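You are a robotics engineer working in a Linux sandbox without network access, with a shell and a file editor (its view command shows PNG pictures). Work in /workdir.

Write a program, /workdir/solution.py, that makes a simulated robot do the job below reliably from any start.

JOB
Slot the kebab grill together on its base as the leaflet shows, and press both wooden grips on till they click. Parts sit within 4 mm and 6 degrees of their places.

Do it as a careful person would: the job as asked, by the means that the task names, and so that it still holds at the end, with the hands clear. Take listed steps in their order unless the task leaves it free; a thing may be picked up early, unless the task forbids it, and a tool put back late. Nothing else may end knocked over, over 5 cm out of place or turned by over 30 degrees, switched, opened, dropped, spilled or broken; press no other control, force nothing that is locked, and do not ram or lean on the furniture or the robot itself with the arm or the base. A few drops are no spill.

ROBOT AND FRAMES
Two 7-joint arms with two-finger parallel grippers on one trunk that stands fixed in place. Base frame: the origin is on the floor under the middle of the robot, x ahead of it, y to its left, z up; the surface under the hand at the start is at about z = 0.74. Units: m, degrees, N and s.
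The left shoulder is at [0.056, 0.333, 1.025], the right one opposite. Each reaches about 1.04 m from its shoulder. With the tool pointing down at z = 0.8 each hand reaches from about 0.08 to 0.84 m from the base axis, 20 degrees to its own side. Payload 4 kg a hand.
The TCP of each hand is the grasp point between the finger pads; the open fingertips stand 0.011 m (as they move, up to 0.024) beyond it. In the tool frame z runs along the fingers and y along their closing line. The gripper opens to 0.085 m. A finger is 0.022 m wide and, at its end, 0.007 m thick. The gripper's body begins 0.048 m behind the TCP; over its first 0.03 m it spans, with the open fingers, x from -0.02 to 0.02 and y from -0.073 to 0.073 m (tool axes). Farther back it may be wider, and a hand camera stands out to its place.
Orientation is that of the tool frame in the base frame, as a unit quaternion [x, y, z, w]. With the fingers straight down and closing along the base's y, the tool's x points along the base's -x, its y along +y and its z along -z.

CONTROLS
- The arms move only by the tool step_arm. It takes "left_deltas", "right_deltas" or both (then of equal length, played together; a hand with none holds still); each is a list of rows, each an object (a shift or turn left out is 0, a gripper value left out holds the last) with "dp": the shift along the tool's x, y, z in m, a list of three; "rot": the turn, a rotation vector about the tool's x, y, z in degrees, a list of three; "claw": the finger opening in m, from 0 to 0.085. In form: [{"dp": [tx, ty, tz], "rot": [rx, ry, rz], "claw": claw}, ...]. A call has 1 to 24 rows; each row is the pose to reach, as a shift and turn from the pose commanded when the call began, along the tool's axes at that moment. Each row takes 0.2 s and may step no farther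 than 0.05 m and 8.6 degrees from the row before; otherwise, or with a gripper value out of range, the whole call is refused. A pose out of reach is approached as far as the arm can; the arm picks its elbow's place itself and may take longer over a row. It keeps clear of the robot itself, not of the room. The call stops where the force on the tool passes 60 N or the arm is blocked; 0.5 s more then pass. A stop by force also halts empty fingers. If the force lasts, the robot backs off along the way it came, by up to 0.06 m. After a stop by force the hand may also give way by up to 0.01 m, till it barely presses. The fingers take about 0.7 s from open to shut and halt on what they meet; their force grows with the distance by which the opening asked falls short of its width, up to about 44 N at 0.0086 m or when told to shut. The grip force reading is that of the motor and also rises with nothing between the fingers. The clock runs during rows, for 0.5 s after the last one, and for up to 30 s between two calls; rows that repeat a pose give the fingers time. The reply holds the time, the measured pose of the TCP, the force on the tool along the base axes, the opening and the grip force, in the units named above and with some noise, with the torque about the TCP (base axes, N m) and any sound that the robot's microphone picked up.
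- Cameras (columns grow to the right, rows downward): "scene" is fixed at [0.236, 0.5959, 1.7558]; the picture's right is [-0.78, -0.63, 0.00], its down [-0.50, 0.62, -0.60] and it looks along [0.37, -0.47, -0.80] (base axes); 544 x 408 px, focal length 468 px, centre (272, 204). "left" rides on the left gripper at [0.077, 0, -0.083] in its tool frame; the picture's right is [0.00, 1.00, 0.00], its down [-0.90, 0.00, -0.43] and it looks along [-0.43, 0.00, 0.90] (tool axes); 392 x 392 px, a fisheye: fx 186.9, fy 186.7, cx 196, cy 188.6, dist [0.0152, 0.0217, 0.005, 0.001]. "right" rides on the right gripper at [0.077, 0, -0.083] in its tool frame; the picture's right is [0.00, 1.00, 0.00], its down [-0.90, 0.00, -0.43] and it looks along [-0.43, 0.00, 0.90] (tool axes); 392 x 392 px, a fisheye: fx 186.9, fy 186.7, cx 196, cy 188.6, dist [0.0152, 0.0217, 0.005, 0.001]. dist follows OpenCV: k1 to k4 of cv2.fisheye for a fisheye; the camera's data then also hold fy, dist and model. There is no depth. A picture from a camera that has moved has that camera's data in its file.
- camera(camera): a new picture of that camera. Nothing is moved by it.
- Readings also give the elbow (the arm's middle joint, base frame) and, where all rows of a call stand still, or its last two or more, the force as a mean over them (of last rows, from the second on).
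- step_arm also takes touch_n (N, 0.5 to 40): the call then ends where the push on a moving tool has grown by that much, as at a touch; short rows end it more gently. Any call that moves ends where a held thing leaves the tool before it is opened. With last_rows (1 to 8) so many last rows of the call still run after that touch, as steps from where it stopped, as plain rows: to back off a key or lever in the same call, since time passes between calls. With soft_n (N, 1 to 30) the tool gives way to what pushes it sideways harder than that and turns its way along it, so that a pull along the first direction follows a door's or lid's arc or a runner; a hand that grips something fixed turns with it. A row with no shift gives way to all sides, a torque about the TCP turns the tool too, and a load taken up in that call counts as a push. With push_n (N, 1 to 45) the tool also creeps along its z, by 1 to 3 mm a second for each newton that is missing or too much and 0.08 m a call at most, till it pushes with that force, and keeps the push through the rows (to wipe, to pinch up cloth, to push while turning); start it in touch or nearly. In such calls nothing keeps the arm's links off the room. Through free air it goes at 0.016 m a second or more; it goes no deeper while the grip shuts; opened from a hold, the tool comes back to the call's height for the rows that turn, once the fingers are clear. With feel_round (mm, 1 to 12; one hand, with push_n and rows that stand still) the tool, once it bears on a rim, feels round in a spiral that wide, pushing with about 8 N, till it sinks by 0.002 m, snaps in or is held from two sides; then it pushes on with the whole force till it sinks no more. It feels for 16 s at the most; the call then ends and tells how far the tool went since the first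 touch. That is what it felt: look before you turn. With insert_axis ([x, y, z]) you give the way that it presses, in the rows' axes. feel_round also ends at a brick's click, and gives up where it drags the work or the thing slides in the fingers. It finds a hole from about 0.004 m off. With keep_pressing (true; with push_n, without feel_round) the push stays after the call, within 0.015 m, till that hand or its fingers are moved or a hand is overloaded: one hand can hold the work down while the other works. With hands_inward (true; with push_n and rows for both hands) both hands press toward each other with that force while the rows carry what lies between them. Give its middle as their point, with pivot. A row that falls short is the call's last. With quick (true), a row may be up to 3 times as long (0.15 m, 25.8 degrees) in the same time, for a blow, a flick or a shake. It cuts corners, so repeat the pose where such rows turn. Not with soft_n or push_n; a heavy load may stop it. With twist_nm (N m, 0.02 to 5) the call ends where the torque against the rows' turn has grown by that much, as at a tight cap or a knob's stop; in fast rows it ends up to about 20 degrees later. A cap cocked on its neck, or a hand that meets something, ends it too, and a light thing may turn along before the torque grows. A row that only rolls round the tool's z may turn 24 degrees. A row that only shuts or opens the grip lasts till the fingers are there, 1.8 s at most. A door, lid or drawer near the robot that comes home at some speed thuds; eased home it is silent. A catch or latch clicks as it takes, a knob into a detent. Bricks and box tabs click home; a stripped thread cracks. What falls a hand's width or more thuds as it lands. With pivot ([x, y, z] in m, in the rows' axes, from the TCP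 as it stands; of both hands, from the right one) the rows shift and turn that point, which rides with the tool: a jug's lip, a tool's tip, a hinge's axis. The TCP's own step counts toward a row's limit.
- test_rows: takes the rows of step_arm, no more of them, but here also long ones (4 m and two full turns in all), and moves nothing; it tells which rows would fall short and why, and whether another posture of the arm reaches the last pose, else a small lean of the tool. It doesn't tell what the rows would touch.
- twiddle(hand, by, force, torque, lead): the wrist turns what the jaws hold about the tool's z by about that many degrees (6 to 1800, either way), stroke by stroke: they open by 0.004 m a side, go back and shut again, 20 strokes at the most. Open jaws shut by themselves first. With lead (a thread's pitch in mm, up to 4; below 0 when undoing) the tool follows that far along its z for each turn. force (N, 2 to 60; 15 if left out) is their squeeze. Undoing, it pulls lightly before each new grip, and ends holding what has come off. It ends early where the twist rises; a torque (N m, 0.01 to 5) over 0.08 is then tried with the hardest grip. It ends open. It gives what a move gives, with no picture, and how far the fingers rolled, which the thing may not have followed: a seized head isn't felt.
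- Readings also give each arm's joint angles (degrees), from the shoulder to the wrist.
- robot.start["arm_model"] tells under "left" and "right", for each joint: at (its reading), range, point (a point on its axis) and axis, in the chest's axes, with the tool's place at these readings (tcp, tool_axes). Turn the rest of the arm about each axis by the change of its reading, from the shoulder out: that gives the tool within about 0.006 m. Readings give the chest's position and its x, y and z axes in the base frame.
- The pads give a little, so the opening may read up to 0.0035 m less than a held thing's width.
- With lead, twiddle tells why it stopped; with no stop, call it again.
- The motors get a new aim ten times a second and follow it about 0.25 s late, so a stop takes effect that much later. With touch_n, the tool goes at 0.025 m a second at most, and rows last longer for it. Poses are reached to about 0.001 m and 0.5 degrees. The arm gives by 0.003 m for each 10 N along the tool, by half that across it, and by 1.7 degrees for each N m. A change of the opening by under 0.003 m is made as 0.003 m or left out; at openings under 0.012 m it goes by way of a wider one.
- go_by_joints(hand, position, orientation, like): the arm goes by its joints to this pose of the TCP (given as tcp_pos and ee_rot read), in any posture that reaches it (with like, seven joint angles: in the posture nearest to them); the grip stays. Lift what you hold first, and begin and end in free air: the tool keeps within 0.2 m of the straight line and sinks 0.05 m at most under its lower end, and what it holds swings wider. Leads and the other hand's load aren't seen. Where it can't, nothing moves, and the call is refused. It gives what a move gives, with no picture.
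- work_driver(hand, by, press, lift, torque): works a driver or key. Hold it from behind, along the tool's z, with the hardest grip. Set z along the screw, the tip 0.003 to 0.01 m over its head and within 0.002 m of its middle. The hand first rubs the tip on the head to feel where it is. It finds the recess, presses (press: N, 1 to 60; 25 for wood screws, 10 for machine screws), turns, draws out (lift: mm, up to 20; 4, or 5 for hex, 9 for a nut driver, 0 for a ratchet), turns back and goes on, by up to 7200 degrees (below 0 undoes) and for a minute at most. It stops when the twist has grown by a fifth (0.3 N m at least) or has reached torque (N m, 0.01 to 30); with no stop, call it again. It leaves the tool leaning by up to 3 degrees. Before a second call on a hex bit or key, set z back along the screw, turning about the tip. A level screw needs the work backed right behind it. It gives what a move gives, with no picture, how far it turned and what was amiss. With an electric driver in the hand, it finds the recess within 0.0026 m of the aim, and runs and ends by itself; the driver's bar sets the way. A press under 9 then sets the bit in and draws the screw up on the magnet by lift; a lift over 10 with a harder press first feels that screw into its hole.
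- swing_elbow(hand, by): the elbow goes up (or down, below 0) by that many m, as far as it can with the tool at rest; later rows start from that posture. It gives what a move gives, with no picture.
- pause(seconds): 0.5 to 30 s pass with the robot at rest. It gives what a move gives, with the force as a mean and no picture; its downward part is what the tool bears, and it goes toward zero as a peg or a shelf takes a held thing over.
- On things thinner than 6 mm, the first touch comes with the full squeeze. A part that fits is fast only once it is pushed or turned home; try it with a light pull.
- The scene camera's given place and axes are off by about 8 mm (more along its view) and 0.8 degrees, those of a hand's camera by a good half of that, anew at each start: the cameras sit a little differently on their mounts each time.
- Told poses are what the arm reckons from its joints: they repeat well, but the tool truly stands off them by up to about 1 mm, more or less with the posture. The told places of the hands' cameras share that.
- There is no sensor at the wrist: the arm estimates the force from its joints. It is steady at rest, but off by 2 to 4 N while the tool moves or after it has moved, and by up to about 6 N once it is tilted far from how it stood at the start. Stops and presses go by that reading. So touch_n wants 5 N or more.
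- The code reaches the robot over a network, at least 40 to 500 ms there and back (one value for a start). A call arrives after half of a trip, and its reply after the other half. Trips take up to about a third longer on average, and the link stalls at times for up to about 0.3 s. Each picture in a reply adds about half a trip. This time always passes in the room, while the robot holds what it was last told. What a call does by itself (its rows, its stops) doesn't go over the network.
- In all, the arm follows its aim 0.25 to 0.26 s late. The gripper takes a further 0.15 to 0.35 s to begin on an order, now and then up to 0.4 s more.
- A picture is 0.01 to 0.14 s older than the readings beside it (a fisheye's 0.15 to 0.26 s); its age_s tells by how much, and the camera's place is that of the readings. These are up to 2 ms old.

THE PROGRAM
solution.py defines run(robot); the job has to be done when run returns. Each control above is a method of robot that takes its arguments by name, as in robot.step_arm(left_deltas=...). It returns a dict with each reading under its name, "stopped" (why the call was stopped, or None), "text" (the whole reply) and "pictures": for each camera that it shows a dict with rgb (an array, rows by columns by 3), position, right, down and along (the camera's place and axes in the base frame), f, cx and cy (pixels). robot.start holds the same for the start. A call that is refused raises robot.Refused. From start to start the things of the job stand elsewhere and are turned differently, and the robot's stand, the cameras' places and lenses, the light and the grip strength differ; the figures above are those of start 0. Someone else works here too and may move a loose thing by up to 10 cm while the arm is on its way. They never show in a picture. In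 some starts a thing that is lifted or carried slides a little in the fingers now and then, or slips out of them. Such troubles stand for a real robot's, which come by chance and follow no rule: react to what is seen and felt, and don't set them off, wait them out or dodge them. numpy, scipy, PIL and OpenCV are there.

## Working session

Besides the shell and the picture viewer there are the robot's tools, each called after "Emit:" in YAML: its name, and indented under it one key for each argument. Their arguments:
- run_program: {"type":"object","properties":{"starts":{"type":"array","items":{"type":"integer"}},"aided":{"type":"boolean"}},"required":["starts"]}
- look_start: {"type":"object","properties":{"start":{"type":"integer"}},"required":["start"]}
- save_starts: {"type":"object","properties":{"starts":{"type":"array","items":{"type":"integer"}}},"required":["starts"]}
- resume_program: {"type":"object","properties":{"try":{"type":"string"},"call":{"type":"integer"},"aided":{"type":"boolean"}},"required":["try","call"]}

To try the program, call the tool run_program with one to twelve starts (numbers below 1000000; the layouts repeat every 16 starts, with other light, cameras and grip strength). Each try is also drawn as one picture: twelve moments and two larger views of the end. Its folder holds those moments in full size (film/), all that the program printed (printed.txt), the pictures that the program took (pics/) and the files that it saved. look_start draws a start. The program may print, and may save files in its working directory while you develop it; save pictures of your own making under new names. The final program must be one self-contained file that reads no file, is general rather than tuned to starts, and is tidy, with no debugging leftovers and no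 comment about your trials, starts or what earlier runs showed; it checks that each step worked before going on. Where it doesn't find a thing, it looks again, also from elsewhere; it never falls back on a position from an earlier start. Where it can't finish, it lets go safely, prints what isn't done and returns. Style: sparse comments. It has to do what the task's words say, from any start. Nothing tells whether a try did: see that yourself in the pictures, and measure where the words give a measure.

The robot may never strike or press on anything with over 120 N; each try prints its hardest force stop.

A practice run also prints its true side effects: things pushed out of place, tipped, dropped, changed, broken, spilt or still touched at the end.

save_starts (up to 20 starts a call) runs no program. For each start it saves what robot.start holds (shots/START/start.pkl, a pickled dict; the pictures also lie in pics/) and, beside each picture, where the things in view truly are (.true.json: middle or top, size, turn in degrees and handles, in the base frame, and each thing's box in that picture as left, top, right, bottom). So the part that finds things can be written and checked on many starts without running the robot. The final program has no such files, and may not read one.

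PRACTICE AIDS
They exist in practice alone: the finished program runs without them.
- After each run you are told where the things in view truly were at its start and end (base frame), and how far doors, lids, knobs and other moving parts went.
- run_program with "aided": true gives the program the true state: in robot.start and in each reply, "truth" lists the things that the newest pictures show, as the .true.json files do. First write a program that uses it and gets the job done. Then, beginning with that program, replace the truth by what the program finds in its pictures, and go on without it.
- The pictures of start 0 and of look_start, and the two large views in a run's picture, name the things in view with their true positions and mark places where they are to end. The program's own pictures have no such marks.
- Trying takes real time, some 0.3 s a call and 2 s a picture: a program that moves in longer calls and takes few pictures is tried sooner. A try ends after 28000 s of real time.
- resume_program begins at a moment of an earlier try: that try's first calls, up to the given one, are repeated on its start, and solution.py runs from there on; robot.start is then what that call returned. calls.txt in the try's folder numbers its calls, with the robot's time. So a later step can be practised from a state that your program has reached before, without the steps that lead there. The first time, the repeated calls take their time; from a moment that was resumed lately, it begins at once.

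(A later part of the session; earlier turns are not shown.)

Emit:
run_program:
  starts: [16,17,18,20,21,22,25,28,29,31,10,19]
  aided: true

```text
start 16: the program ran to its end; ended at 1710 s after 1115 calls; force stops 0; side effects: none; picture: runs/018_start16/film.png
truly, at the start (base frame, m): grill base middle [0.721, 0.007, 0.758], turned 177.0 degrees; grill end plate middle [0.682, 0.34, 0.827], turned 0.0 degrees; grill end plate middle [0.746, 0.34, 0.827], turned 0.0 degrees; grill side plate middle [0.554, 0.34, 0.792], turned -90.0 degrees; grill side plate middle [0.618, 0.34, 0.792], turned -90.0 degrees; charcoal plate middle [0.571, -0.324, 0.761], turned 73.0 degrees; wire grid middle [0.78, -0.256, 0.759], turned 90.0 degrees; wooden grip middle [0.494, 0.004, 0.751], turned 159.0 degrees; wooden grip middle [0.505, -0.113, 0.751], turned 96.0 degrees
truly, at the end (base frame, m): grill base middle [0.616, 0.019, 0.758], turned 176.0 degrees; grill end plate middle [0.731, 0.011, 0.827], turned -4.0 degrees; grill end plate middle [0.501, 0.026, 0.827], turned 176.0 degrees; grill side plate middle [0.611, -0.045, 0.832], turned -4.0 degrees; grill side plate middle [0.62, 0.082, 0.832], turned 176.0 degrees; charcoal plate middle [0.618, 0.019, 0.816], turned -4.0 degrees; wire grid middle [0.613, -0.184, 0.759], turned 3.0 degrees; wooden grip middle [0.625, -0.15, 0.751], turned 90.0 degrees; wooden grip middle [0.7, 0.175, 0.751], turned 89.0 degrees
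Setback: the part slipped out of the fingers
Setback: the part slipped out of the fingers
Setback: the work makes no headway
Setback: the wire grid is out of reach
Setback: the wire grid is not where it was
Setback: the wire grid is out of reach
Setback: the wire grid is out of reach
Not done: wire grid not fitted, wooden grip not fitted, wooden grip not fitted

start 17: the program ran to its end; ended at 1432 s after 874 calls; force stops 0; side effects: none; picture: runs/018_start17/film.png
truly, at the start (base frame, m): grill base middle [0.555, 0.038, 0.758], turned -90.0 degrees; grill end plate middle [0.532, 0.39, 0.827], turned 0.0 degrees; grill end plate middle [0.596, 0.39, 0.827], turned 0.0 degrees; grill side plate middle [0.404, 0.39, 0.792], turned -90.0 degrees; grill side plate middle [0.468, 0.39, 0.792], turned -90.0 degrees; charcoal plate middle [0.397, -0.285, 0.761], turned -105.0 degrees; wire grid middle [0.606, -0.283, 0.759], turned -100.0 degrees; wooden grip middle [0.403, 0.025, 0.751], turned -98.0 degrees; wooden grip middle [0.329, -0.006, 0.751], turned -4.0 degrees
truly, at the end (base frame, m): grill base middle [0.556, 0.038, 0.758], turned -90.0 degrees; grill end plate middle [0.558, 0.153, 0.827], turned -90.0 degrees; grill end plate middle [0.557, -0.077, 0.827], turned -90.0 degrees; grill side plate middle [0.621, 0.039, 0.832], turned -90.0 degrees; grill side plate middle [0.493, 0.039, 0.832], turned 90.0 degrees; charcoal plate middle [0.556, 0.037, 0.816], turned -90.0 degrees; wire grid middle [0.545, 0.033, 0.893], turned 92.0 degrees; wooden grip middle [0.403, 0.025, 0.751], turned -98.0 degrees; wooden grip middle [0.329, -0.006, 0.751], turned -4.0 degrees
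Setback: the right arm was held up: None
Setback: the wire grid is not where it was
Setback: the wire grid is not where it was
Setback: the wire grid is not where it was
Setback: the wire grid is not where it was
Setback: the wire grid is not where it was
Not done: wire grid not fitted, wooden grip not fitted, wooden grip not fitted

start 18: the program ran to its end; ended at 1279 s after 806 calls; force stops 0; side effects: none; picture: runs/018_start18/film.png
truly, at the start (base frame, m): grill base middle [0.663, -0.05, 0.758], turned -96.0 degrees; grill end plate middle [0.682, 0.29, 0.827], turned 0.0 degrees; grill end plate middle [0.746, 0.29, 0.827], turned 0.0 degrees; grill side plate middle [0.554, 0.29, 0.792], turned -90.0 degrees; grill side plate middle [0.618, 0.29, 0.792], turned -90.0 degrees; charcoal plate middle [0.528, -0.351, 0.761], turned -98.0 degrees; wire grid middle [0.736, -0.419, 0.759], turned -74.0 degrees; wooden grip middle [0.822, -0.063, 0.751], turned 139.0 degrees; wooden grip middle [0.516, -0.154, 0.751], turned -3.0 degrees
truly, at the end (base frame, m): grill base middle [0.663, -0.05, 0.758], turned -96.0 degrees; grill end plate middle [0.65, -0.165, 0.827], turned -96.0 degrees; grill end plate middle [0.675, 0.064, 0.827], turned 84.0 degrees; grill side plate middle [0.726, -0.058, 0.832], turned -96.0 degrees; grill side plate middle [0.599, -0.043, 0.832], turned -96.0 degrees; charcoal plate middle [0.662, -0.051, 0.816], turned -96.0 degrees; wire grid middle [0.662, -0.051, 0.887], turned -96.0 degrees; wooden grip middle [0.675, 0.063, 0.9], turned -96.0 degrees; wooden grip middle [0.65, -0.164, 0.9], turned -96.0 degrees
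The grill is put together.

start 20: the program ran to its end; ended at 1294 s after 854 calls; force stops 0; side effects: none; picture: runs/018_start20/film.png
truly, at the start (base frame, m): grill base middle [0.525, 0.031, 0.758], turned 177.0 degrees; grill end plate middle [0.532, 0.29, 0.827], turned 0.0 degrees; grill end plate middle [0.596, 0.29, 0.827], turned 0.0 degrees; grill side plate middle [0.404, 0.29, 0.792], turned -90.0 degrees; grill side plate middle [0.468, 0.29, 0.792], turned -90.0 degrees; charcoal plate middle [0.438, -0.432, 0.761], turned -87.0 degrees; wire grid middle [0.659, -0.253, 0.759], turned -101.0 degrees; wooden grip middle [0.345, 0.198, 0.751], turned 62.0 degrees; wooden grip middle [0.501, -0.248, 0.751], turned 35.0 degrees
truly, at the end (base frame, m): grill base middle [0.525, 0.031, 0.758], turned 177.0 degrees; grill end plate middle [0.41, 0.036, 0.827], turned 177.0 degrees; grill end plate middle [0.64, 0.027, 0.827], turned 177.0 degrees; grill side plate middle [0.528, 0.095, 0.832], turned 178.0 degrees; grill side plate middle [0.521, -0.033, 0.832], turned 178.0 degrees; charcoal plate middle [0.524, 0.034, 0.795], turned 177.0 degrees; wire grid middle [0.862, -0.569, 0.759], turned -175.0 degrees; wooden grip middle [0.345, 0.198, 0.751], turned 62.0 degrees; wooden grip middle [0.501, -0.248, 0.751], turned 35.0 degrees
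Setback: the part slipped out of the fingers
Setback: the wire grid was lost on the way
Setback: the wire grid is not to be seen
Setback: the wire grid is not to be seen
Setback: the right arm was held up: None
Setback: the part slipped out of the fingers
Not done: wire grid not fitted, wooden grip not fitted, wooden grip not fitted

start 21: the program ran to its end; ended at 1262 s after 882 calls; force stops 0; side effects: none; picture: runs/018_start21/film.png
truly, at the start (base frame, m): grill base middle [0.58, 0.068, 0.758], turned 85.0 degrees; grill end plate middle [0.582, 0.39, 0.827], turned 0.0 degrees; grill end plate middle [0.646, 0.39, 0.827], turned 0.0 degrees; grill side plate middle [0.454, 0.39, 0.792], turned -90.0 degrees; grill side plate middle [0.518, 0.39, 0.792], turned -90.0 degrees; charcoal plate middle [0.434, -0.257, 0.761], turned -97.0 degrees; wire grid middle [0.673, -0.372, 0.759], turned 5.0 degrees; wooden grip middle [0.376, 0.199, 0.751], turned -132.0 degrees; wooden grip middle [0.43, 0.107, 0.751], turned -167.0 degrees
truly, at the end (base frame, m): grill base middle [0.58, 0.068, 0.758], turned 85.0 degrees; grill end plate middle [0.592, 0.183, 0.827], turned -95.0 degrees; grill end plate middle [0.571, -0.046, 0.827], turned -95.0 degrees; grill side plate middle [0.645, 0.063, 0.832], turned -95.0 degrees; grill side plate middle [0.518, 0.075, 0.832], turned -95.0 degrees; charcoal plate middle [0.582, 0.069, 0.816], turned -96.0 degrees; wire grid middle [0.567, 0.071, 0.879], turned 85.0 degrees; wooden grip middle [0.376, 0.199, 0.751], turned -132.0 degrees; wooden grip middle [0.43, 0.107, 0.751], turned -167.0 degrees
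Setback: the part slipped out of the fingers
Setback: the wire grid does not sit right
Setback: the wire grid is not to be seen
Setback: the wire grid is not where it was
Setback: the wire grid is not to be seen
Setback: the wire grid is not where it was
Not done: wire grid not fitted, wooden grip not fitted, wooden grip not fitted

start 22: the program ran to its end; ended at 1563 s after 888 calls; force stops 0; side effects: none; picture: runs/018_start22/film.png
truly, at the start (base frame, m): grill base middle [0.68, 0.12, 0.758], turned -90.0 degrees; grill end plate middle [0.682, 0.44, 0.827], turned 0.0 degrees; grill end plate middle [0.746, 0.44, 0.827], turned 0.0 degrees; grill side plate middle [0.554, 0.44, 0.792], turned -90.0 degrees; grill side plate middle [0.618, 0.44, 0.792], turned -90.0 degrees; charcoal plate middle [0.559, -0.173, 0.761], turned -79.0 degrees; wire grid middle [0.797, -0.159, 0.759], turned 91.0 degrees; wooden grip middle [0.487, 0.285, 0.751], turned -138.0 degrees; wooden grip middle [0.52, 0.187, 0.751], turned 143.0 degrees
truly, at the end (base frame, m): grill base middle [0.68, 0.12, 0.758], turned -90.0 degrees; grill end plate middle [0.68, 0.235, 0.827], turned -90.0 degrees; grill end plate middle [0.679, 0.005, 0.827], turned -90.0 degrees; grill side plate middle [0.616, 0.12, 0.832], turned -90.0 degrees; grill side plate middle [0.744, 0.12, 0.832], turned 90.0 degrees; charcoal plate middle [0.679, 0.118, 0.816], turned -90.0 degrees; wire grid middle [0.679, 0.121, 0.887], turned 89.0 degrees; wooden grip middle [0.679, 0.005, 0.9], turned 90.0 degrees; wooden grip middle [0.68, 0.235, 0.9], turned 90.0 degrees
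Setback: the part slipped out of the fingers
Setback: the part slipped out of the fingers
The grill is put together.

start 25: the program ran to its end; ended at 1328 s after 931 calls; force stops 0; side effects: none; picture: runs/018_start25/film.png
truly, at the start (base frame, m): grill base middle [0.601, 0.118, 0.758], turned -103.0 degrees; grill end plate middle [0.582, 0.44, 0.827], turned 0.0 degrees; grill end plate middle [0.646, 0.44, 0.827], turned 0.0 degrees; grill side plate middle [0.454, 0.44, 0.792], turned -90.0 degrees; grill side plate middle [0.518, 0.44, 0.792], turned -90.0 degrees; charcoal plate middle [0.468, -0.235, 0.761], turned 71.0 degrees; wire grid middle [0.684, -0.238, 0.759], turned -78.0 degrees; wooden grip middle [0.399, 0.148, 0.751], turned -99.0 degrees; wooden grip middle [0.421, -0.043, 0.751], turned -179.0 degrees
truly, at the end (base frame, m): grill base middle [0.602, 0.106, 0.758], turned -103.0 degrees; grill end plate middle [0.627, 0.219, 0.827], turned -103.0 degrees; grill end plate middle [0.576, -0.005, 0.827], turned -103.0 degrees; grill side plate middle [0.539, 0.121, 0.832], turned -103.0 degrees; grill side plate middle [0.664, 0.092, 0.832], turned -103.0 degrees; charcoal plate middle [0.602, 0.108, 0.816], turned 77.0 degrees; wire grid middle [0.6, 0.107, 0.887], turned -103.0 degrees; wooden grip middle [0.627, 0.219, 0.9], turned -102.0 degrees; wooden grip middle [0.576, -0.005, 0.9], turned 77.0 degrees
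Setback: the part slipped out of the fingers
The grill is put together.

start 28: the program ran to its end; ended at 1448 s after 802 calls; force stops 0; side effects: none; picture: runs/018_start28/film.png
truly, at the start (base frame, m): grill base middle [0.597, -0.008, 0.758], turned -163.0 degrees; grill end plate middle [0.582, 0.29, 0.827], turned 0.0 degrees; grill end plate middle [0.646, 0.29, 0.827], turned 0.0 degrees; grill side plate middle [0.454, 0.29, 0.792], turned -90.0 degrees; grill side plate middle [0.518, 0.29, 0.792], turned -90.0 degrees; charcoal plate middle [0.442, -0.353, 0.761], turned 86.0 degrees; wire grid middle [0.641, -0.297, 0.759], turned -78.0 degrees; wooden grip middle [0.39, 0.128, 0.751], turned 177.0 degrees; wooden grip middle [0.373, -0.128, 0.751], turned -142.0 degrees
truly, at the end (base frame, m): grill base middle [0.565, 0.022, 0.758], turned -165.0 degrees; grill end plate middle [0.676, 0.053, 0.827], turned -165.0 degrees; grill end plate middle [0.455, -0.009, 0.827], turned -165.0 degrees; grill side plate middle [0.582, -0.039, 0.832], turned -164.0 degrees; grill side plate middle [0.548, 0.084, 0.832], turned -164.0 degrees; charcoal plate middle [0.567, 0.022, 0.816], turned 15.0 degrees; wire grid middle [0.566, 0.023, 0.887], turned -165.0 degrees; wooden grip middle [0.455, -0.009, 0.9], turned 16.0 degrees; wooden grip middle [0.676, 0.053, 0.9], turned -165.0 degrees
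The grill is put together.

start 29: the program ran to its end; ended at 1087 s after 797 calls; force stops 0; side effects: none; picture: runs/018_start29/film.png
truly, at the start (base frame, m): grill base middle [0.716, 0.04, 0.758], turned -3.0 degrees; grill end plate middle [0.682, 0.34, 0.827], turned 0.0 degrees; grill end plate middle [0.746, 0.34, 0.827], turned 0.0 degrees; grill side plate middle [0.554, 0.34, 0.792], turned -90.0 degrees; grill side plate middle [0.618, 0.34, 0.792], turned -90.0 degrees; charcoal plate middle [0.53, -0.298, 0.761], turned -82.0 degrees; wire grid middle [0.759, -0.302, 0.759], turned 96.0 degrees; wooden grip middle [0.508, 0.178, 0.751], turned -180.0 degrees; wooden grip middle [0.512, -0.1, 0.751], turned 35.0 degrees
truly, at the end (base frame, m): grill base middle [0.62, 0.042, 0.758], turned -3.0 degrees; grill end plate middle [0.735, 0.038, 0.827], turned -3.0 degrees; grill end plate middle [0.505, 0.049, 0.827], turned 177.0 degrees; grill side plate middle [0.617, -0.021, 0.832], turned -3.0 degrees; grill side plate middle [0.623, 0.107, 0.832], turned 177.0 degrees; charcoal plate middle [0.621, 0.043, 0.816], turned 177.0 degrees; wire grid middle [0.621, 0.028, 0.879], turned 177.0 degrees; wooden grip middle [0.505, 0.049, 0.9], turned -3.0 degrees; wooden grip middle [0.735, 0.038, 0.9], turned 177.0 degrees
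The grill is put together.

start 31: the program ran to its end; ended at 1159 s after 824 calls; force stops 0; side effects: none; picture: runs/018_start31/film.png
truly, at the start (base frame, m): grill base middle [0.657, 0.042, 0.758], turned -8.0 degrees; grill end plate middle [0.632, 0.34, 0.827], turned 0.0 degrees; grill end plate middle [0.696, 0.34, 0.827], turned 0.0 degrees; grill side plate middle [0.504, 0.34, 0.792], turned -90.0 degrees; grill side plate middle [0.568, 0.34, 0.792], turned -90.0 degrees; charcoal plate middle [0.487, -0.307, 0.761], turned -96.0 degrees; wire grid middle [0.679, -0.207, 0.759], turned -80.0 degrees; wooden grip middle [0.431, 0.076, 0.751], turned 164.0 degrees; wooden grip middle [0.46, -0.108, 0.751], turned 180.0 degrees
truly, at the end (base frame, m): grill base middle [0.601, 0.046, 0.758], turned -8.0 degrees; grill end plate middle [0.487, 0.062, 0.827], turned 172.0 degrees; grill end plate middle [0.715, 0.031, 0.827], turned -8.0 degrees; grill side plate middle [0.592, -0.017, 0.832], turned 172.0 degrees; grill side plate middle [0.61, 0.11, 0.832], turned 172.0 degrees; charcoal plate middle [0.603, 0.046, 0.816], turned 172.0 degrees; wire grid middle [0.6, 0.046, 0.887], turned -8.0 degrees; wooden grip middle [0.488, 0.062, 0.9], turned -7.0 degrees; wooden grip middle [0.715, 0.031, 0.9], turned 172.0 degrees
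The grill is put together.

start 10: the program ran to its end; ended at 1335 s after 919 calls; force stops 0; side effects: none; picture: runs/018_start10/film.png
truly, at the start (base frame, m): grill base middle [0.529, 0.021, 0.758], turned 89.0 degrees; grill end plate middle [0.582, 0.34, 0.827], turned 0.0 degrees; grill end plate middle [0.646, 0.34, 0.827], turned 0.0 degrees; grill side plate middle [0.454, 0.34, 0.792], turned -90.0 degrees; grill side plate middle [0.518, 0.34, 0.792], turned -90.0 degrees; charcoal plate middle [0.447, -0.333, 0.761], turned -87.0 degrees; wire grid middle [0.626, -0.338, 0.759], turned 90.0 degrees; wooden grip middle [0.379, 0.073, 0.751], turned -45.0 degrees; wooden grip middle [0.705, 0.111, 0.751], turned -129.0 degrees
truly, at the end (base frame, m): grill base middle [0.529, 0.021, 0.758], turned 89.0 degrees; grill end plate middle [0.532, 0.135, 0.827], turned -91.0 degrees; grill end plate middle [0.529, -0.094, 0.827], turned -91.0 degrees; grill side plate middle [0.594, 0.019, 0.832], turned -91.0 degrees; grill side plate middle [0.467, 0.022, 0.832], turned 89.0 degrees; charcoal plate middle [0.531, 0.021, 0.816], turned -91.0 degrees; wire grid middle [0.516, 0.022, 0.88], turned 89.0 degrees; wooden grip middle [0.379, 0.073, 0.751], turned -45.0 degrees; wooden grip middle [0.705, 0.111, 0.751], turned -129.0 degrees
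Setback: the wire grid does not sit right
Setback: the wire grid is not where it was
Setback: the wire grid is not where it was
Setback: the wire grid is not where it was
Setback: the wire grid is not where it was
Setback: the wire grid is not where it was
Not done: wire grid not fitted, wooden grip not fitted, wooden grip not fitted

start 19: the program ran to its end; ended at 1375 s after 872 calls; force stops 0; side effects: none; picture: runs/018_start19/film.png
truly, at the start (base frame, m): grill base middle [0.719, -0.021, 0.758], turned -90.0 degrees; grill end plate middle [0.682, 0.29, 0.827], turned 0.0 degrees; grill end plate middle [0.746, 0.29, 0.827], turned 0.0 degrees; grill side plate middle [0.554, 0.29, 0.792], turned -90.0 degrees; grill side plate middle [0.618, 0.29, 0.792], turned -90.0 degrees; charcoal plate middle [0.53, -0.312, 0.761], turned -83.0 degrees; wire grid middle [0.747, -0.417, 0.759], turned 116.0 degrees; wooden grip middle [0.484, 0.25, 0.751], turned -13.0 degrees; wooden grip middle [0.563, -0.066, 0.751], turned 47.0 degrees
truly, at the end (base frame, m): grill base middle [0.657, -0.023, 0.758], turned -91.0 degrees; grill end plate middle [0.66, 0.092, 0.827], turned -91.0 degrees; grill end plate middle [0.656, -0.138, 0.827], turned 89.0 degrees; grill side plate middle [0.594, -0.022, 0.832], turned 89.0 degrees; grill side plate middle [0.721, -0.024, 0.832], turned -91.0 degrees; charcoal plate middle [0.659, -0.022, 0.816], turned -91.0 degrees; wire grid middle [0.643, -0.023, 0.88], turned 89.0 degrees; wooden grip middle [0.484, 0.25, 0.751], turned -13.0 degrees; wooden grip middle [0.675, -0.249, 0.751], turned -90.0 degrees
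Setback: the wire grid does not sit right
Setback: the wire grid is out of reach
Setback: the wire grid is not to be seen
Setback: the wire grid is not where it was
Setback: the wire grid is out of reach
Setback: the wire grid is not where it was
Not done: wire grid not fitted, wooden grip not fitted, wooden grip not fitted
```

```bash
cd /workdir; for s in 16 17 20 21 29 10 19 18 22 25 28 31; do echo "== $s"; awk '/>install .* wire/{f=1} /wood\[/{if(f&&/>relay|>install/)exit} f' runs/018_start$s/log.txt | grep -E "<take|gauge|steps|\*|TROUBLE" | sed -E 's/ +/ /g; s/ base [0-9].* err/ err/' | cut -c1-230 | head -7; done
```

```text
== 16
 971.5 <take right wire[ 0.779 -0.254 0.759] y180 w13 lean0 c0.0 gap 0.0137 force 28.8 span 0.650 [ 8. 61. 3. 56. -2. 63. -96.]
 978.0 * SHORT right from [ 0.7024 -0.2543 0.8007] to [ 0.6092 -0.0575 0.97 ] [ 0.01 0.01 -1. ] at [ 0.5995 -0.0496 0.994 ] [ 0.04 0.01 -1. ] off 2.1 21 [ 21. 44. -17. 53. 12. 82. -38.] [ 26. 45. 0. 52. -0. 82. -31.]
 979.2 * right [ 0.6099 -0.0576 1.0168] F [-2.2 -0.2 -1.6] gap 0.0041 ['stopped in row 3 (right hand): the held thing left the tool; the commanded pose is now the measured one'] [ 20. 46. -16. 45. 12. 90. -36.]
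 979.2 TROUBLE in install the part slipped out of the fingers
1105.2 <take none 2 gap 0.0359
1123.4 <take none 3 gap 0.0359
1134.3 <take none 4 gap 0.0359
== 17
 694.7 <take right wire[ 0.605 -0.283 0.759] y170 w13 lean0 c0.0 gap 0.0137 force 23.6 span 0.624 [ 4. 57. 2. 65. -2. 58. -102.]
 717.4 gauge #50 off [ 2.4 -4.1 -48.9] [-0.09 -1.43 -0.65] slid [-0.4 2.7 3.3] [-0.1 1.1 0.9] wire 0.29/38 err [ 8.5 8.5 30.9] t22/1
 758.2 steps False 201.7:6.9 199.1:7.6 196.7:7.1 195.1:7.0 193.7:8.7 193.4:11.1 197.4:4.4 198.6:6.5~ 197.5:7.4 195.4:9.4 194.9:11.5 199.7:5.2 199.3:3.1~ 197.6:4.7 196.5:5.5 194.0:5.7 192.8:7.8 192.3:9.4 191.0:9.9 189.1:21.5 189.2:
 764.9 gauge #52 off [ 0.7 -1. -44.6] [ 0.14 -1.21 -0.82] slid [-1. 5.1 2.5] [-0.2 2.2 1.6] wire 0.32/37 err [ 8. 7.5 26. ] t19/1
 792.2 steps True 200.5:3.9 198.1:5.3 195.9:5.7 193.1:5.7 191.6:6.1 189.5:6.3 187.8:6.8 179.7:5.9 178.8:17.4 179.0:4.3 180.0:6.8~ 179.6:9.1 177.6:19.2 178.0:7.2 177.5:4.5~ 177.5:7.9 176.7:19.7 seat 160.0 F [-16.3 -2.2 19.7]
 797.2 * SHORT right from [0.471 0.0345 0.9173] to [0.471 0.0345 0.97 ] [ 0.04 0.01 -1. ] at [0.4799 0.0318 0.958 ] [ 0.03 0.01 -1. ] off 2.1 4 [ 20. 42. -41. 72. 28. 75. 27.] [42. 34. 0. 73. 1. 71. 47.]
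 797.2 TROUBLE in install the right arm was held up: None
== 20
 685.0 <take right wire[ 0.658 -0.252 0.76 ] y169 w13 lean0 c0.0 gap 0.0137 force 25.3 span 0.534 [ 11. 47. 2. 88. -2. 44. -109.]
 693.4 * right [ 0.5274 -0.046 0.9447] F [-1.4 2.2 -0.8] gap 0.0036 ['stopped in row 2 (right hand): the held thing left the tool; the commanded pose is now the measured one'] [ 20. 39. -22. 73. 15. 71. -45.]
 693.4 TROUBLE in install the part slipped out of the fingers
 827.2 <take right wire[ 0.612 -0.125 0.774] y99 w13 lean14 c0.0 gap 0.0137 force 25.4 span 0.575 [ 2. 53. -6. 78. -12. 50. 11.]
 834.0 TROUBLE in install the wire grid was lost on the way
1148.1 <take none 0 gap 0.0357
1162.0 * SHORT right from [ 0.8374 -0.3386 0.8351] to [ 0.8393 -0.3391 0.824 ] [ 0.34 0.03 -0.94] at [ 0.8413 -0.3408 0.8044] [ 0.33 0.02 -0.94] off 0.7 2 [-3. 66. -4. 44. 2. 52. 5.] [-2. 63. 0. 45. -3. 52. 8.]
== 21
 590.8 <take right wire[ 0.672 -0.372 0.759] y95 w13 lean0 c0.0 gap 0.0137 force 29.3 span 0.610 [ 3. 56. 1. 68. -2. 56. 3.]
 595.2 * right [ 0.6113 -0.1684 0.9692] F [ 0.2 -1.6 1. ] gap 0.004 ['stopped in row 11 (right hand): the held thing left the tool; the commanded pose is now the measured one'] [14. 40. -5. 63. 3. 77. 14.]
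 595.2 TROUBLE in install the part slipped out of the fingers
 721.2 <take right wire[ 0.642 -0.259 0.759] y107 w13 lean0 c0.0 gap 0.0137 force 29.9 span 0.581 [14. 52. -1. 76. 0. 51. 3.]
 740.2 gauge #60 off [ 14.5 3. -58.8] [ -0.24 -10.15 0.39] slid [-3.3 -1.5 14.8] [ 0.2 10.3 0.1] wire 0.42/8 err [ 6.2 1.3 34.1] t14/10
 744.6 gauge #62 off [ -1.5 -1.9 -42.2] [0.42 1.82 0.19] slid [-3.8 0.4 10.8] [-0.3 8.7 0.1] wire 0.29/24 err [12.4 -1.6 29.2] t25/2
 773.7 steps False 205.6:-3.4 203.1:-1.2 201.9:1.0 208.6:-3.8 208.7:-3.8~ 206.9:-2.8 203.3:-0.6 201.3:0.2 208.6:-3.9 208.7:-2.1~ 208.2:-0.1 204.9:1.8 210.5:-3.7 210.8:-3.1~ 208.0:-2.2 203.3:0.1 201.4:0.1 200.5:0.7 206.7:-3.4 206.4
== 29
 696.6 <take right wire[ 0.759 -0.303 0.759] y7 w13 lean0 c0.0 gap 0.0135 force 23.9 span 0.628 [ 3. 58. 2. 63. -2. 59. -84.]
 711.3 gauge #57 off [ -2. -1.6 -47.6] [ 0.38 2.18 -0.24] slid [1.1 1.8 1. ] [-0.1 -1.9 0.4] wire 0.17/44 err [-0.4 5.5 19.6] t13/2
 715.8 gauge #59 off [ -3.9 0.8 -49.3] [-0.44 3.5 0.11] slid [2.3 1.2 5.3] [ 0.1 -5.6 0.7] wire 0.25/36 err [ 0.6 5.7 24.1] t15/4
 720.6 gauge #61 off [ -9.7 0.3 -54.1] [-0.04 7.17 -0.17] slid [ 3.7 0.4 16.3] [ 0.1 -12.9 0.5] wire 0.27/26 err [ 1.6 7.2 33.5] t19/7
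 725.3 gauge #63 off [ -2.6 0.5 -50. ] [ 0.25 2.54 -0.17] slid [ 3.6 0.6 20.9] [ 0. -15.6 0.5] wire 0.22/28 err [ 1.2 11.7 36.8] t26/3
 729.8 gauge #65 off [ -3.3 -1.2 -48.2] [-0.27 2.05 -0.46] slid [ 4.3 1.1 23.5] [ 0.1 -17.3 0.7] wire 0.28/25 err [ 1.3 11.4 35.9] t25/2
 747.3 steps True 205.6:0.1 202.7:1.3 200.6:1.2 199.6:1.1 196.8:2.0 194.6:1.9 193.3:2.3 185.4:2.0 176.8:3.3 170.9:1.7 168.9:1.9 168.4:4.9 seat 164.1 F [ -3.7 -19.5 4.9]
== 10
 581.8 <take right wire[ 0.626 -0.338 0.759] y-0 w13 lean0 c0.0 gap 0.0136 force 27.9 span 0.495 [-1. 44. -0. 97. 0. 40. 91.]
 599.5 gauge #50 off [ -8.9 -1.5 -54.4] [-0.21 6.8 0.02] slid [2.7 0.5 9.5] [-0.3 -7.1 -0.1] wire 0.48/21 err [ 5. 1.9 27.2] t13/7
 602.2 gauge #52 off [ -1.7 2.8 -46.1] [0.05 1.27 0.45] slid [ 3.3 -2.6 9.2] [-0.1 -8.4 -0.6] wire 0.52/21 err [ 8.2 -1.5 26.2] t20/1
 631.5 steps False 206.8:-1.6 204.3:1.5 202.9:1.5 201.3:3.6 207.4:-1.7 208.7:1.3~ 207.9:4.4 206.2:5.2 211.7:-0.3 211.9:-0.8~ 208.8:-1.2 203.9:-1.1 201.5:1.4 200.2:1.8 198.2:2.3 205.3:-2.0 205.7:0.1~ 204.4:1.2 203.1:1.7 201.5:2.9 2
 633.6 gauge #54 off [ -1.9 1.4 -46.8] [0.18 1.49 0.46] slid [ 3.8 -3.8 10.8] [-0.3 -9.9 -1. ] wire 0.47/15 err [ 9.4 -2.6 28. ] t22/1
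 666.0 steps False 207.4:-1.0 204.9:0.2 203.8:2.6 210.0:-2.2 210.5:-0.4~ 209.7:1.4 206.5:4.5 212.3:-1.6 212.8:-1.4~ 209.7:-1.5 205.0:-0.2 203.3:1.0 200.6:1.3 198.9:1.4 197.1:2.2 195.7:3.3 202.6:-1.4 202.6:0.6~ 201.5:1.9 199.7:3.2 
 671.2 gauge #56 off [ -1.5 -0.2 -48.3] [ 0.51 1.1 -0.04] slid [ 4.1 -3.5 12.6] [ -0.6 -10.8 -1.1] wire 0.45/16 err [10.6 -1.8 29.5] t23/1
== 19
 735.3 <take right wire[ 0.748 -0.416 0.759] y26 w13 lean0 c0.0 gap 0.0136 force 29.6 span 0.633 [-10. 58. 1. 62. -1. 60. -52.]
 753.9 gauge #55 off [ -6.2 0.5 -49.3] [-0.04 3.61 -0.38] slid [ 1.2 -0.8 3.1] [ 0.1 -3.4 0.2] wire 0.32/30 err [ 5.8 1.4 21.5] t13/4
 759.0 gauge #57 off [ -5.1 0.9 -51.8] [-0.17 3.82 0.19] slid [ 2.4 -1.5 9.4] [ 0.1 -7.3 0.1] wire 0.29/24 err [ 8.2 0.6 26.9] t17/4
 764.0 gauge #59 off [ -8.8 -0. -55.1] [-0.38 6.4 -0.01] slid [ 3.8 -2. 18.4] [ 0.2 -13.6 0.1] wire 0.27/18 err [10.3 0.3 35.4] t21/6
 769.2 gauge #61 off [ 0.6 -0.5 -42.8] [-0.01 -0.83 0.22] slid [ 4.2 -1.1 16.6] [ 0.1 -12.9 0.1] wire 0.22/28 err [13.6 1.4 31. ] t26/1
 796.3 steps True 207.1:-0.2 203.4:-0.2 202.3:0.9 200.6:0.9 198.1:2.2 196.8:2.6 194.5:2.4 187.2:3.4 193.0:-0.8 194.0:2.8~ 193.4:2.6 185.8:5.9 192.1:2.9 191.0:0.2~ 189.6:1.2 182.1:3.2 174.1:1.5 172.0:2.6 170.0:3.1 168.1:2.2 168.0:4
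 801.6 TROUBLE in install the wire grid does not sit right
== 18
 822.7 <take right wire[ 0.737 -0.42 0.759] y16 w13 lean0 c0.0 gap 0.0134 force 34.8 span 0.614 [-11. 56. -1. 67. 1. 56. 116.]
 845.6 gauge #56 off [ 11.3 -0.3 -33.2] [-0.33 -9.51 -0.02] slid [ -5.3 0.2 -11.2] [0.1 9.3 0.1] wire 0.81/53 err [ 1.8 -0.5 0.5] t9/10
 852.0 gauge #58 off [ 0.2 -1.2 -44.6] [-0.13 -0.05 -0.24] slid [ -6.2 0.5 -11.7] [0.3 9.2 0.2] wire 0.86/45 err [ 0.9 -1. 0.5] t0/0
 875.0 steps True 203.9:-1.0 201.4:-0.4 199.8:-0.3 196.7:0.2 195.1:0.1 193.4:-0.1 190.7:-0.2 183.0:-0.6 175.1:-1.2 169.8:-0.8 168.2:-1.0 165.6:-1.0 164.4:-1.0 seat 163.7 F [-0.6 1.7 -1. ]
== 22
1043.7 <take right wire[ 0.799 -0.16 0.759] y1 w13 lean20 c1.0 gap 0.0136 force 31.2 span 0.670 [ 4. 66. -2. 49. -20. 65. 94.]
1065.1 gauge #70 off [ 11.8 0.7 -33.1] [ -0.05 -10.69 -0.3 ] slid [ -6. -1.6 -11.5] [ 0.2 10.8 0.3] wire 0.84/59 err [ 1.4 -1. 1.8] t10/11
1071.8 gauge #72 off [ 1.5 0.2 -46.3] [ 0.08 -0.74 0.27] slid [ -6.8 -1.9 -12.3] [ 0.1 11.4 0.2] wire 0.78/47 err [ 0.4 -1.3 2.4] t0/1
1091.7 steps True 202.4:-5.7 199.3:-5.5 197.5:-4.6 194.9:-4.3 193.2:-3.9 191.5:-4.4 189.5:-4.5 181.1:-2.2 172.9:-2.9 168.3:-2.1 seat 162.8 F [-0.8 1.3 -2.1]
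== 25
 669.7 <take right wire[ 0.684 -0.238 0.759] y12 w13 lean0 c0.0 gap 0.0137 force 36.6 span 0.559 [ 7. 50. -1. 82. 0. 48. 95.]
 689.3 gauge #57 off [ 2. -0.4 -43.9] [ 0.01 -1.76 -0.13] slid [-0.8 -0.3 -2.2] [-0.1 1.4 -0.1] wire 0.34/46 err [ 3.6 0.2 14.1] t12/2
 708.7 steps True 204.6:-1.1 201.7:-1.0 199.8:-0.7 197.8:-0.3 195.6:0.3 193.8:0.4 192.0:0.5 184.2:0.9 176.3:2.0 171.6:1.6 169.5:1.2 167.1:1.7 165.3:1.0 seat 164.8 F [-1.2 0.4 1. ]
== 28
 883.7 <take right wire[ 0.642 -0.297 0.759] y12 w13 lean0 c0.0 gap 0.0135 force 28.6 span 0.512 [ 1. 46. -2. 93. 2. 42. 98.]
 909.2 gauge #56 off [ 5. 1.3 -38.6] [ 0.57 -5.28 -0.04] slid [-2.3 -0.2 -6.6] [-0.3 5. 0. ] wire 0.24/45 err [-0.4 -2.7 7.1] t11/5
 916.5 gauge #58 off [ 7. 0.7 -36.9] [ 0.64 -6.08 0.3 ] slid [ -6.8 -0.7 -14.4] [-0.7 11. -0.2] wire 0.81/48 err [-1.3 -1. 0.6] t6/6
 923.8 gauge #60 off [ 1.7 -0.5 -46. ] [-0.21 -0.17 -0.27] slid [ -7.5 -0.5 -15. ] [-0.7 11.2 -0.1] wire 0.88/44 err [-1.5 0.1 0.6] t1/0
 947.5 steps True 204.1:-3.2 201.7:-1.7 199.0:-2.1 197.3:-2.8 195.2:-1.7 192.6:-3.1 190.8:-3.4 183.1:-3.0 175.1:-2.9 169.9:-2.7 168.1:-2.9 165.4:-2.1 164.5:0.3 seat 163.8 F [2.4 1.7 0.3]
== 31
 714.0 <take right wire[ 0.68 -0.207 0.76 ] y11 w13 lean0 c0.0 gap 0.0136 force 29.1 span 0.557 [ 12. 50. 1. 83. -1. 48. -90.]
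 734.5 gauge #57 off [ -0.7 1.3 -47.3] [-0.45 1.72 0.46] slid [ 0.6 -1.2 1.7] [ 0.2 -1.5 0. ] wire 0.22/51 err [ 2.3 5.8 22.7] t14/2
 753.3 steps True 205.3:0.5 201.5:-1.0 199.9:-0.1 197.7:0.4 196.5:0.6 194.0:0.5 192.5:1.2 183.9:1.1 175.8:-0.3 170.8:-0.5 168.7:0.4 167.0:0.8 165.5:1.4 seat 164.7 F [1.3 0.3 1.4]
```

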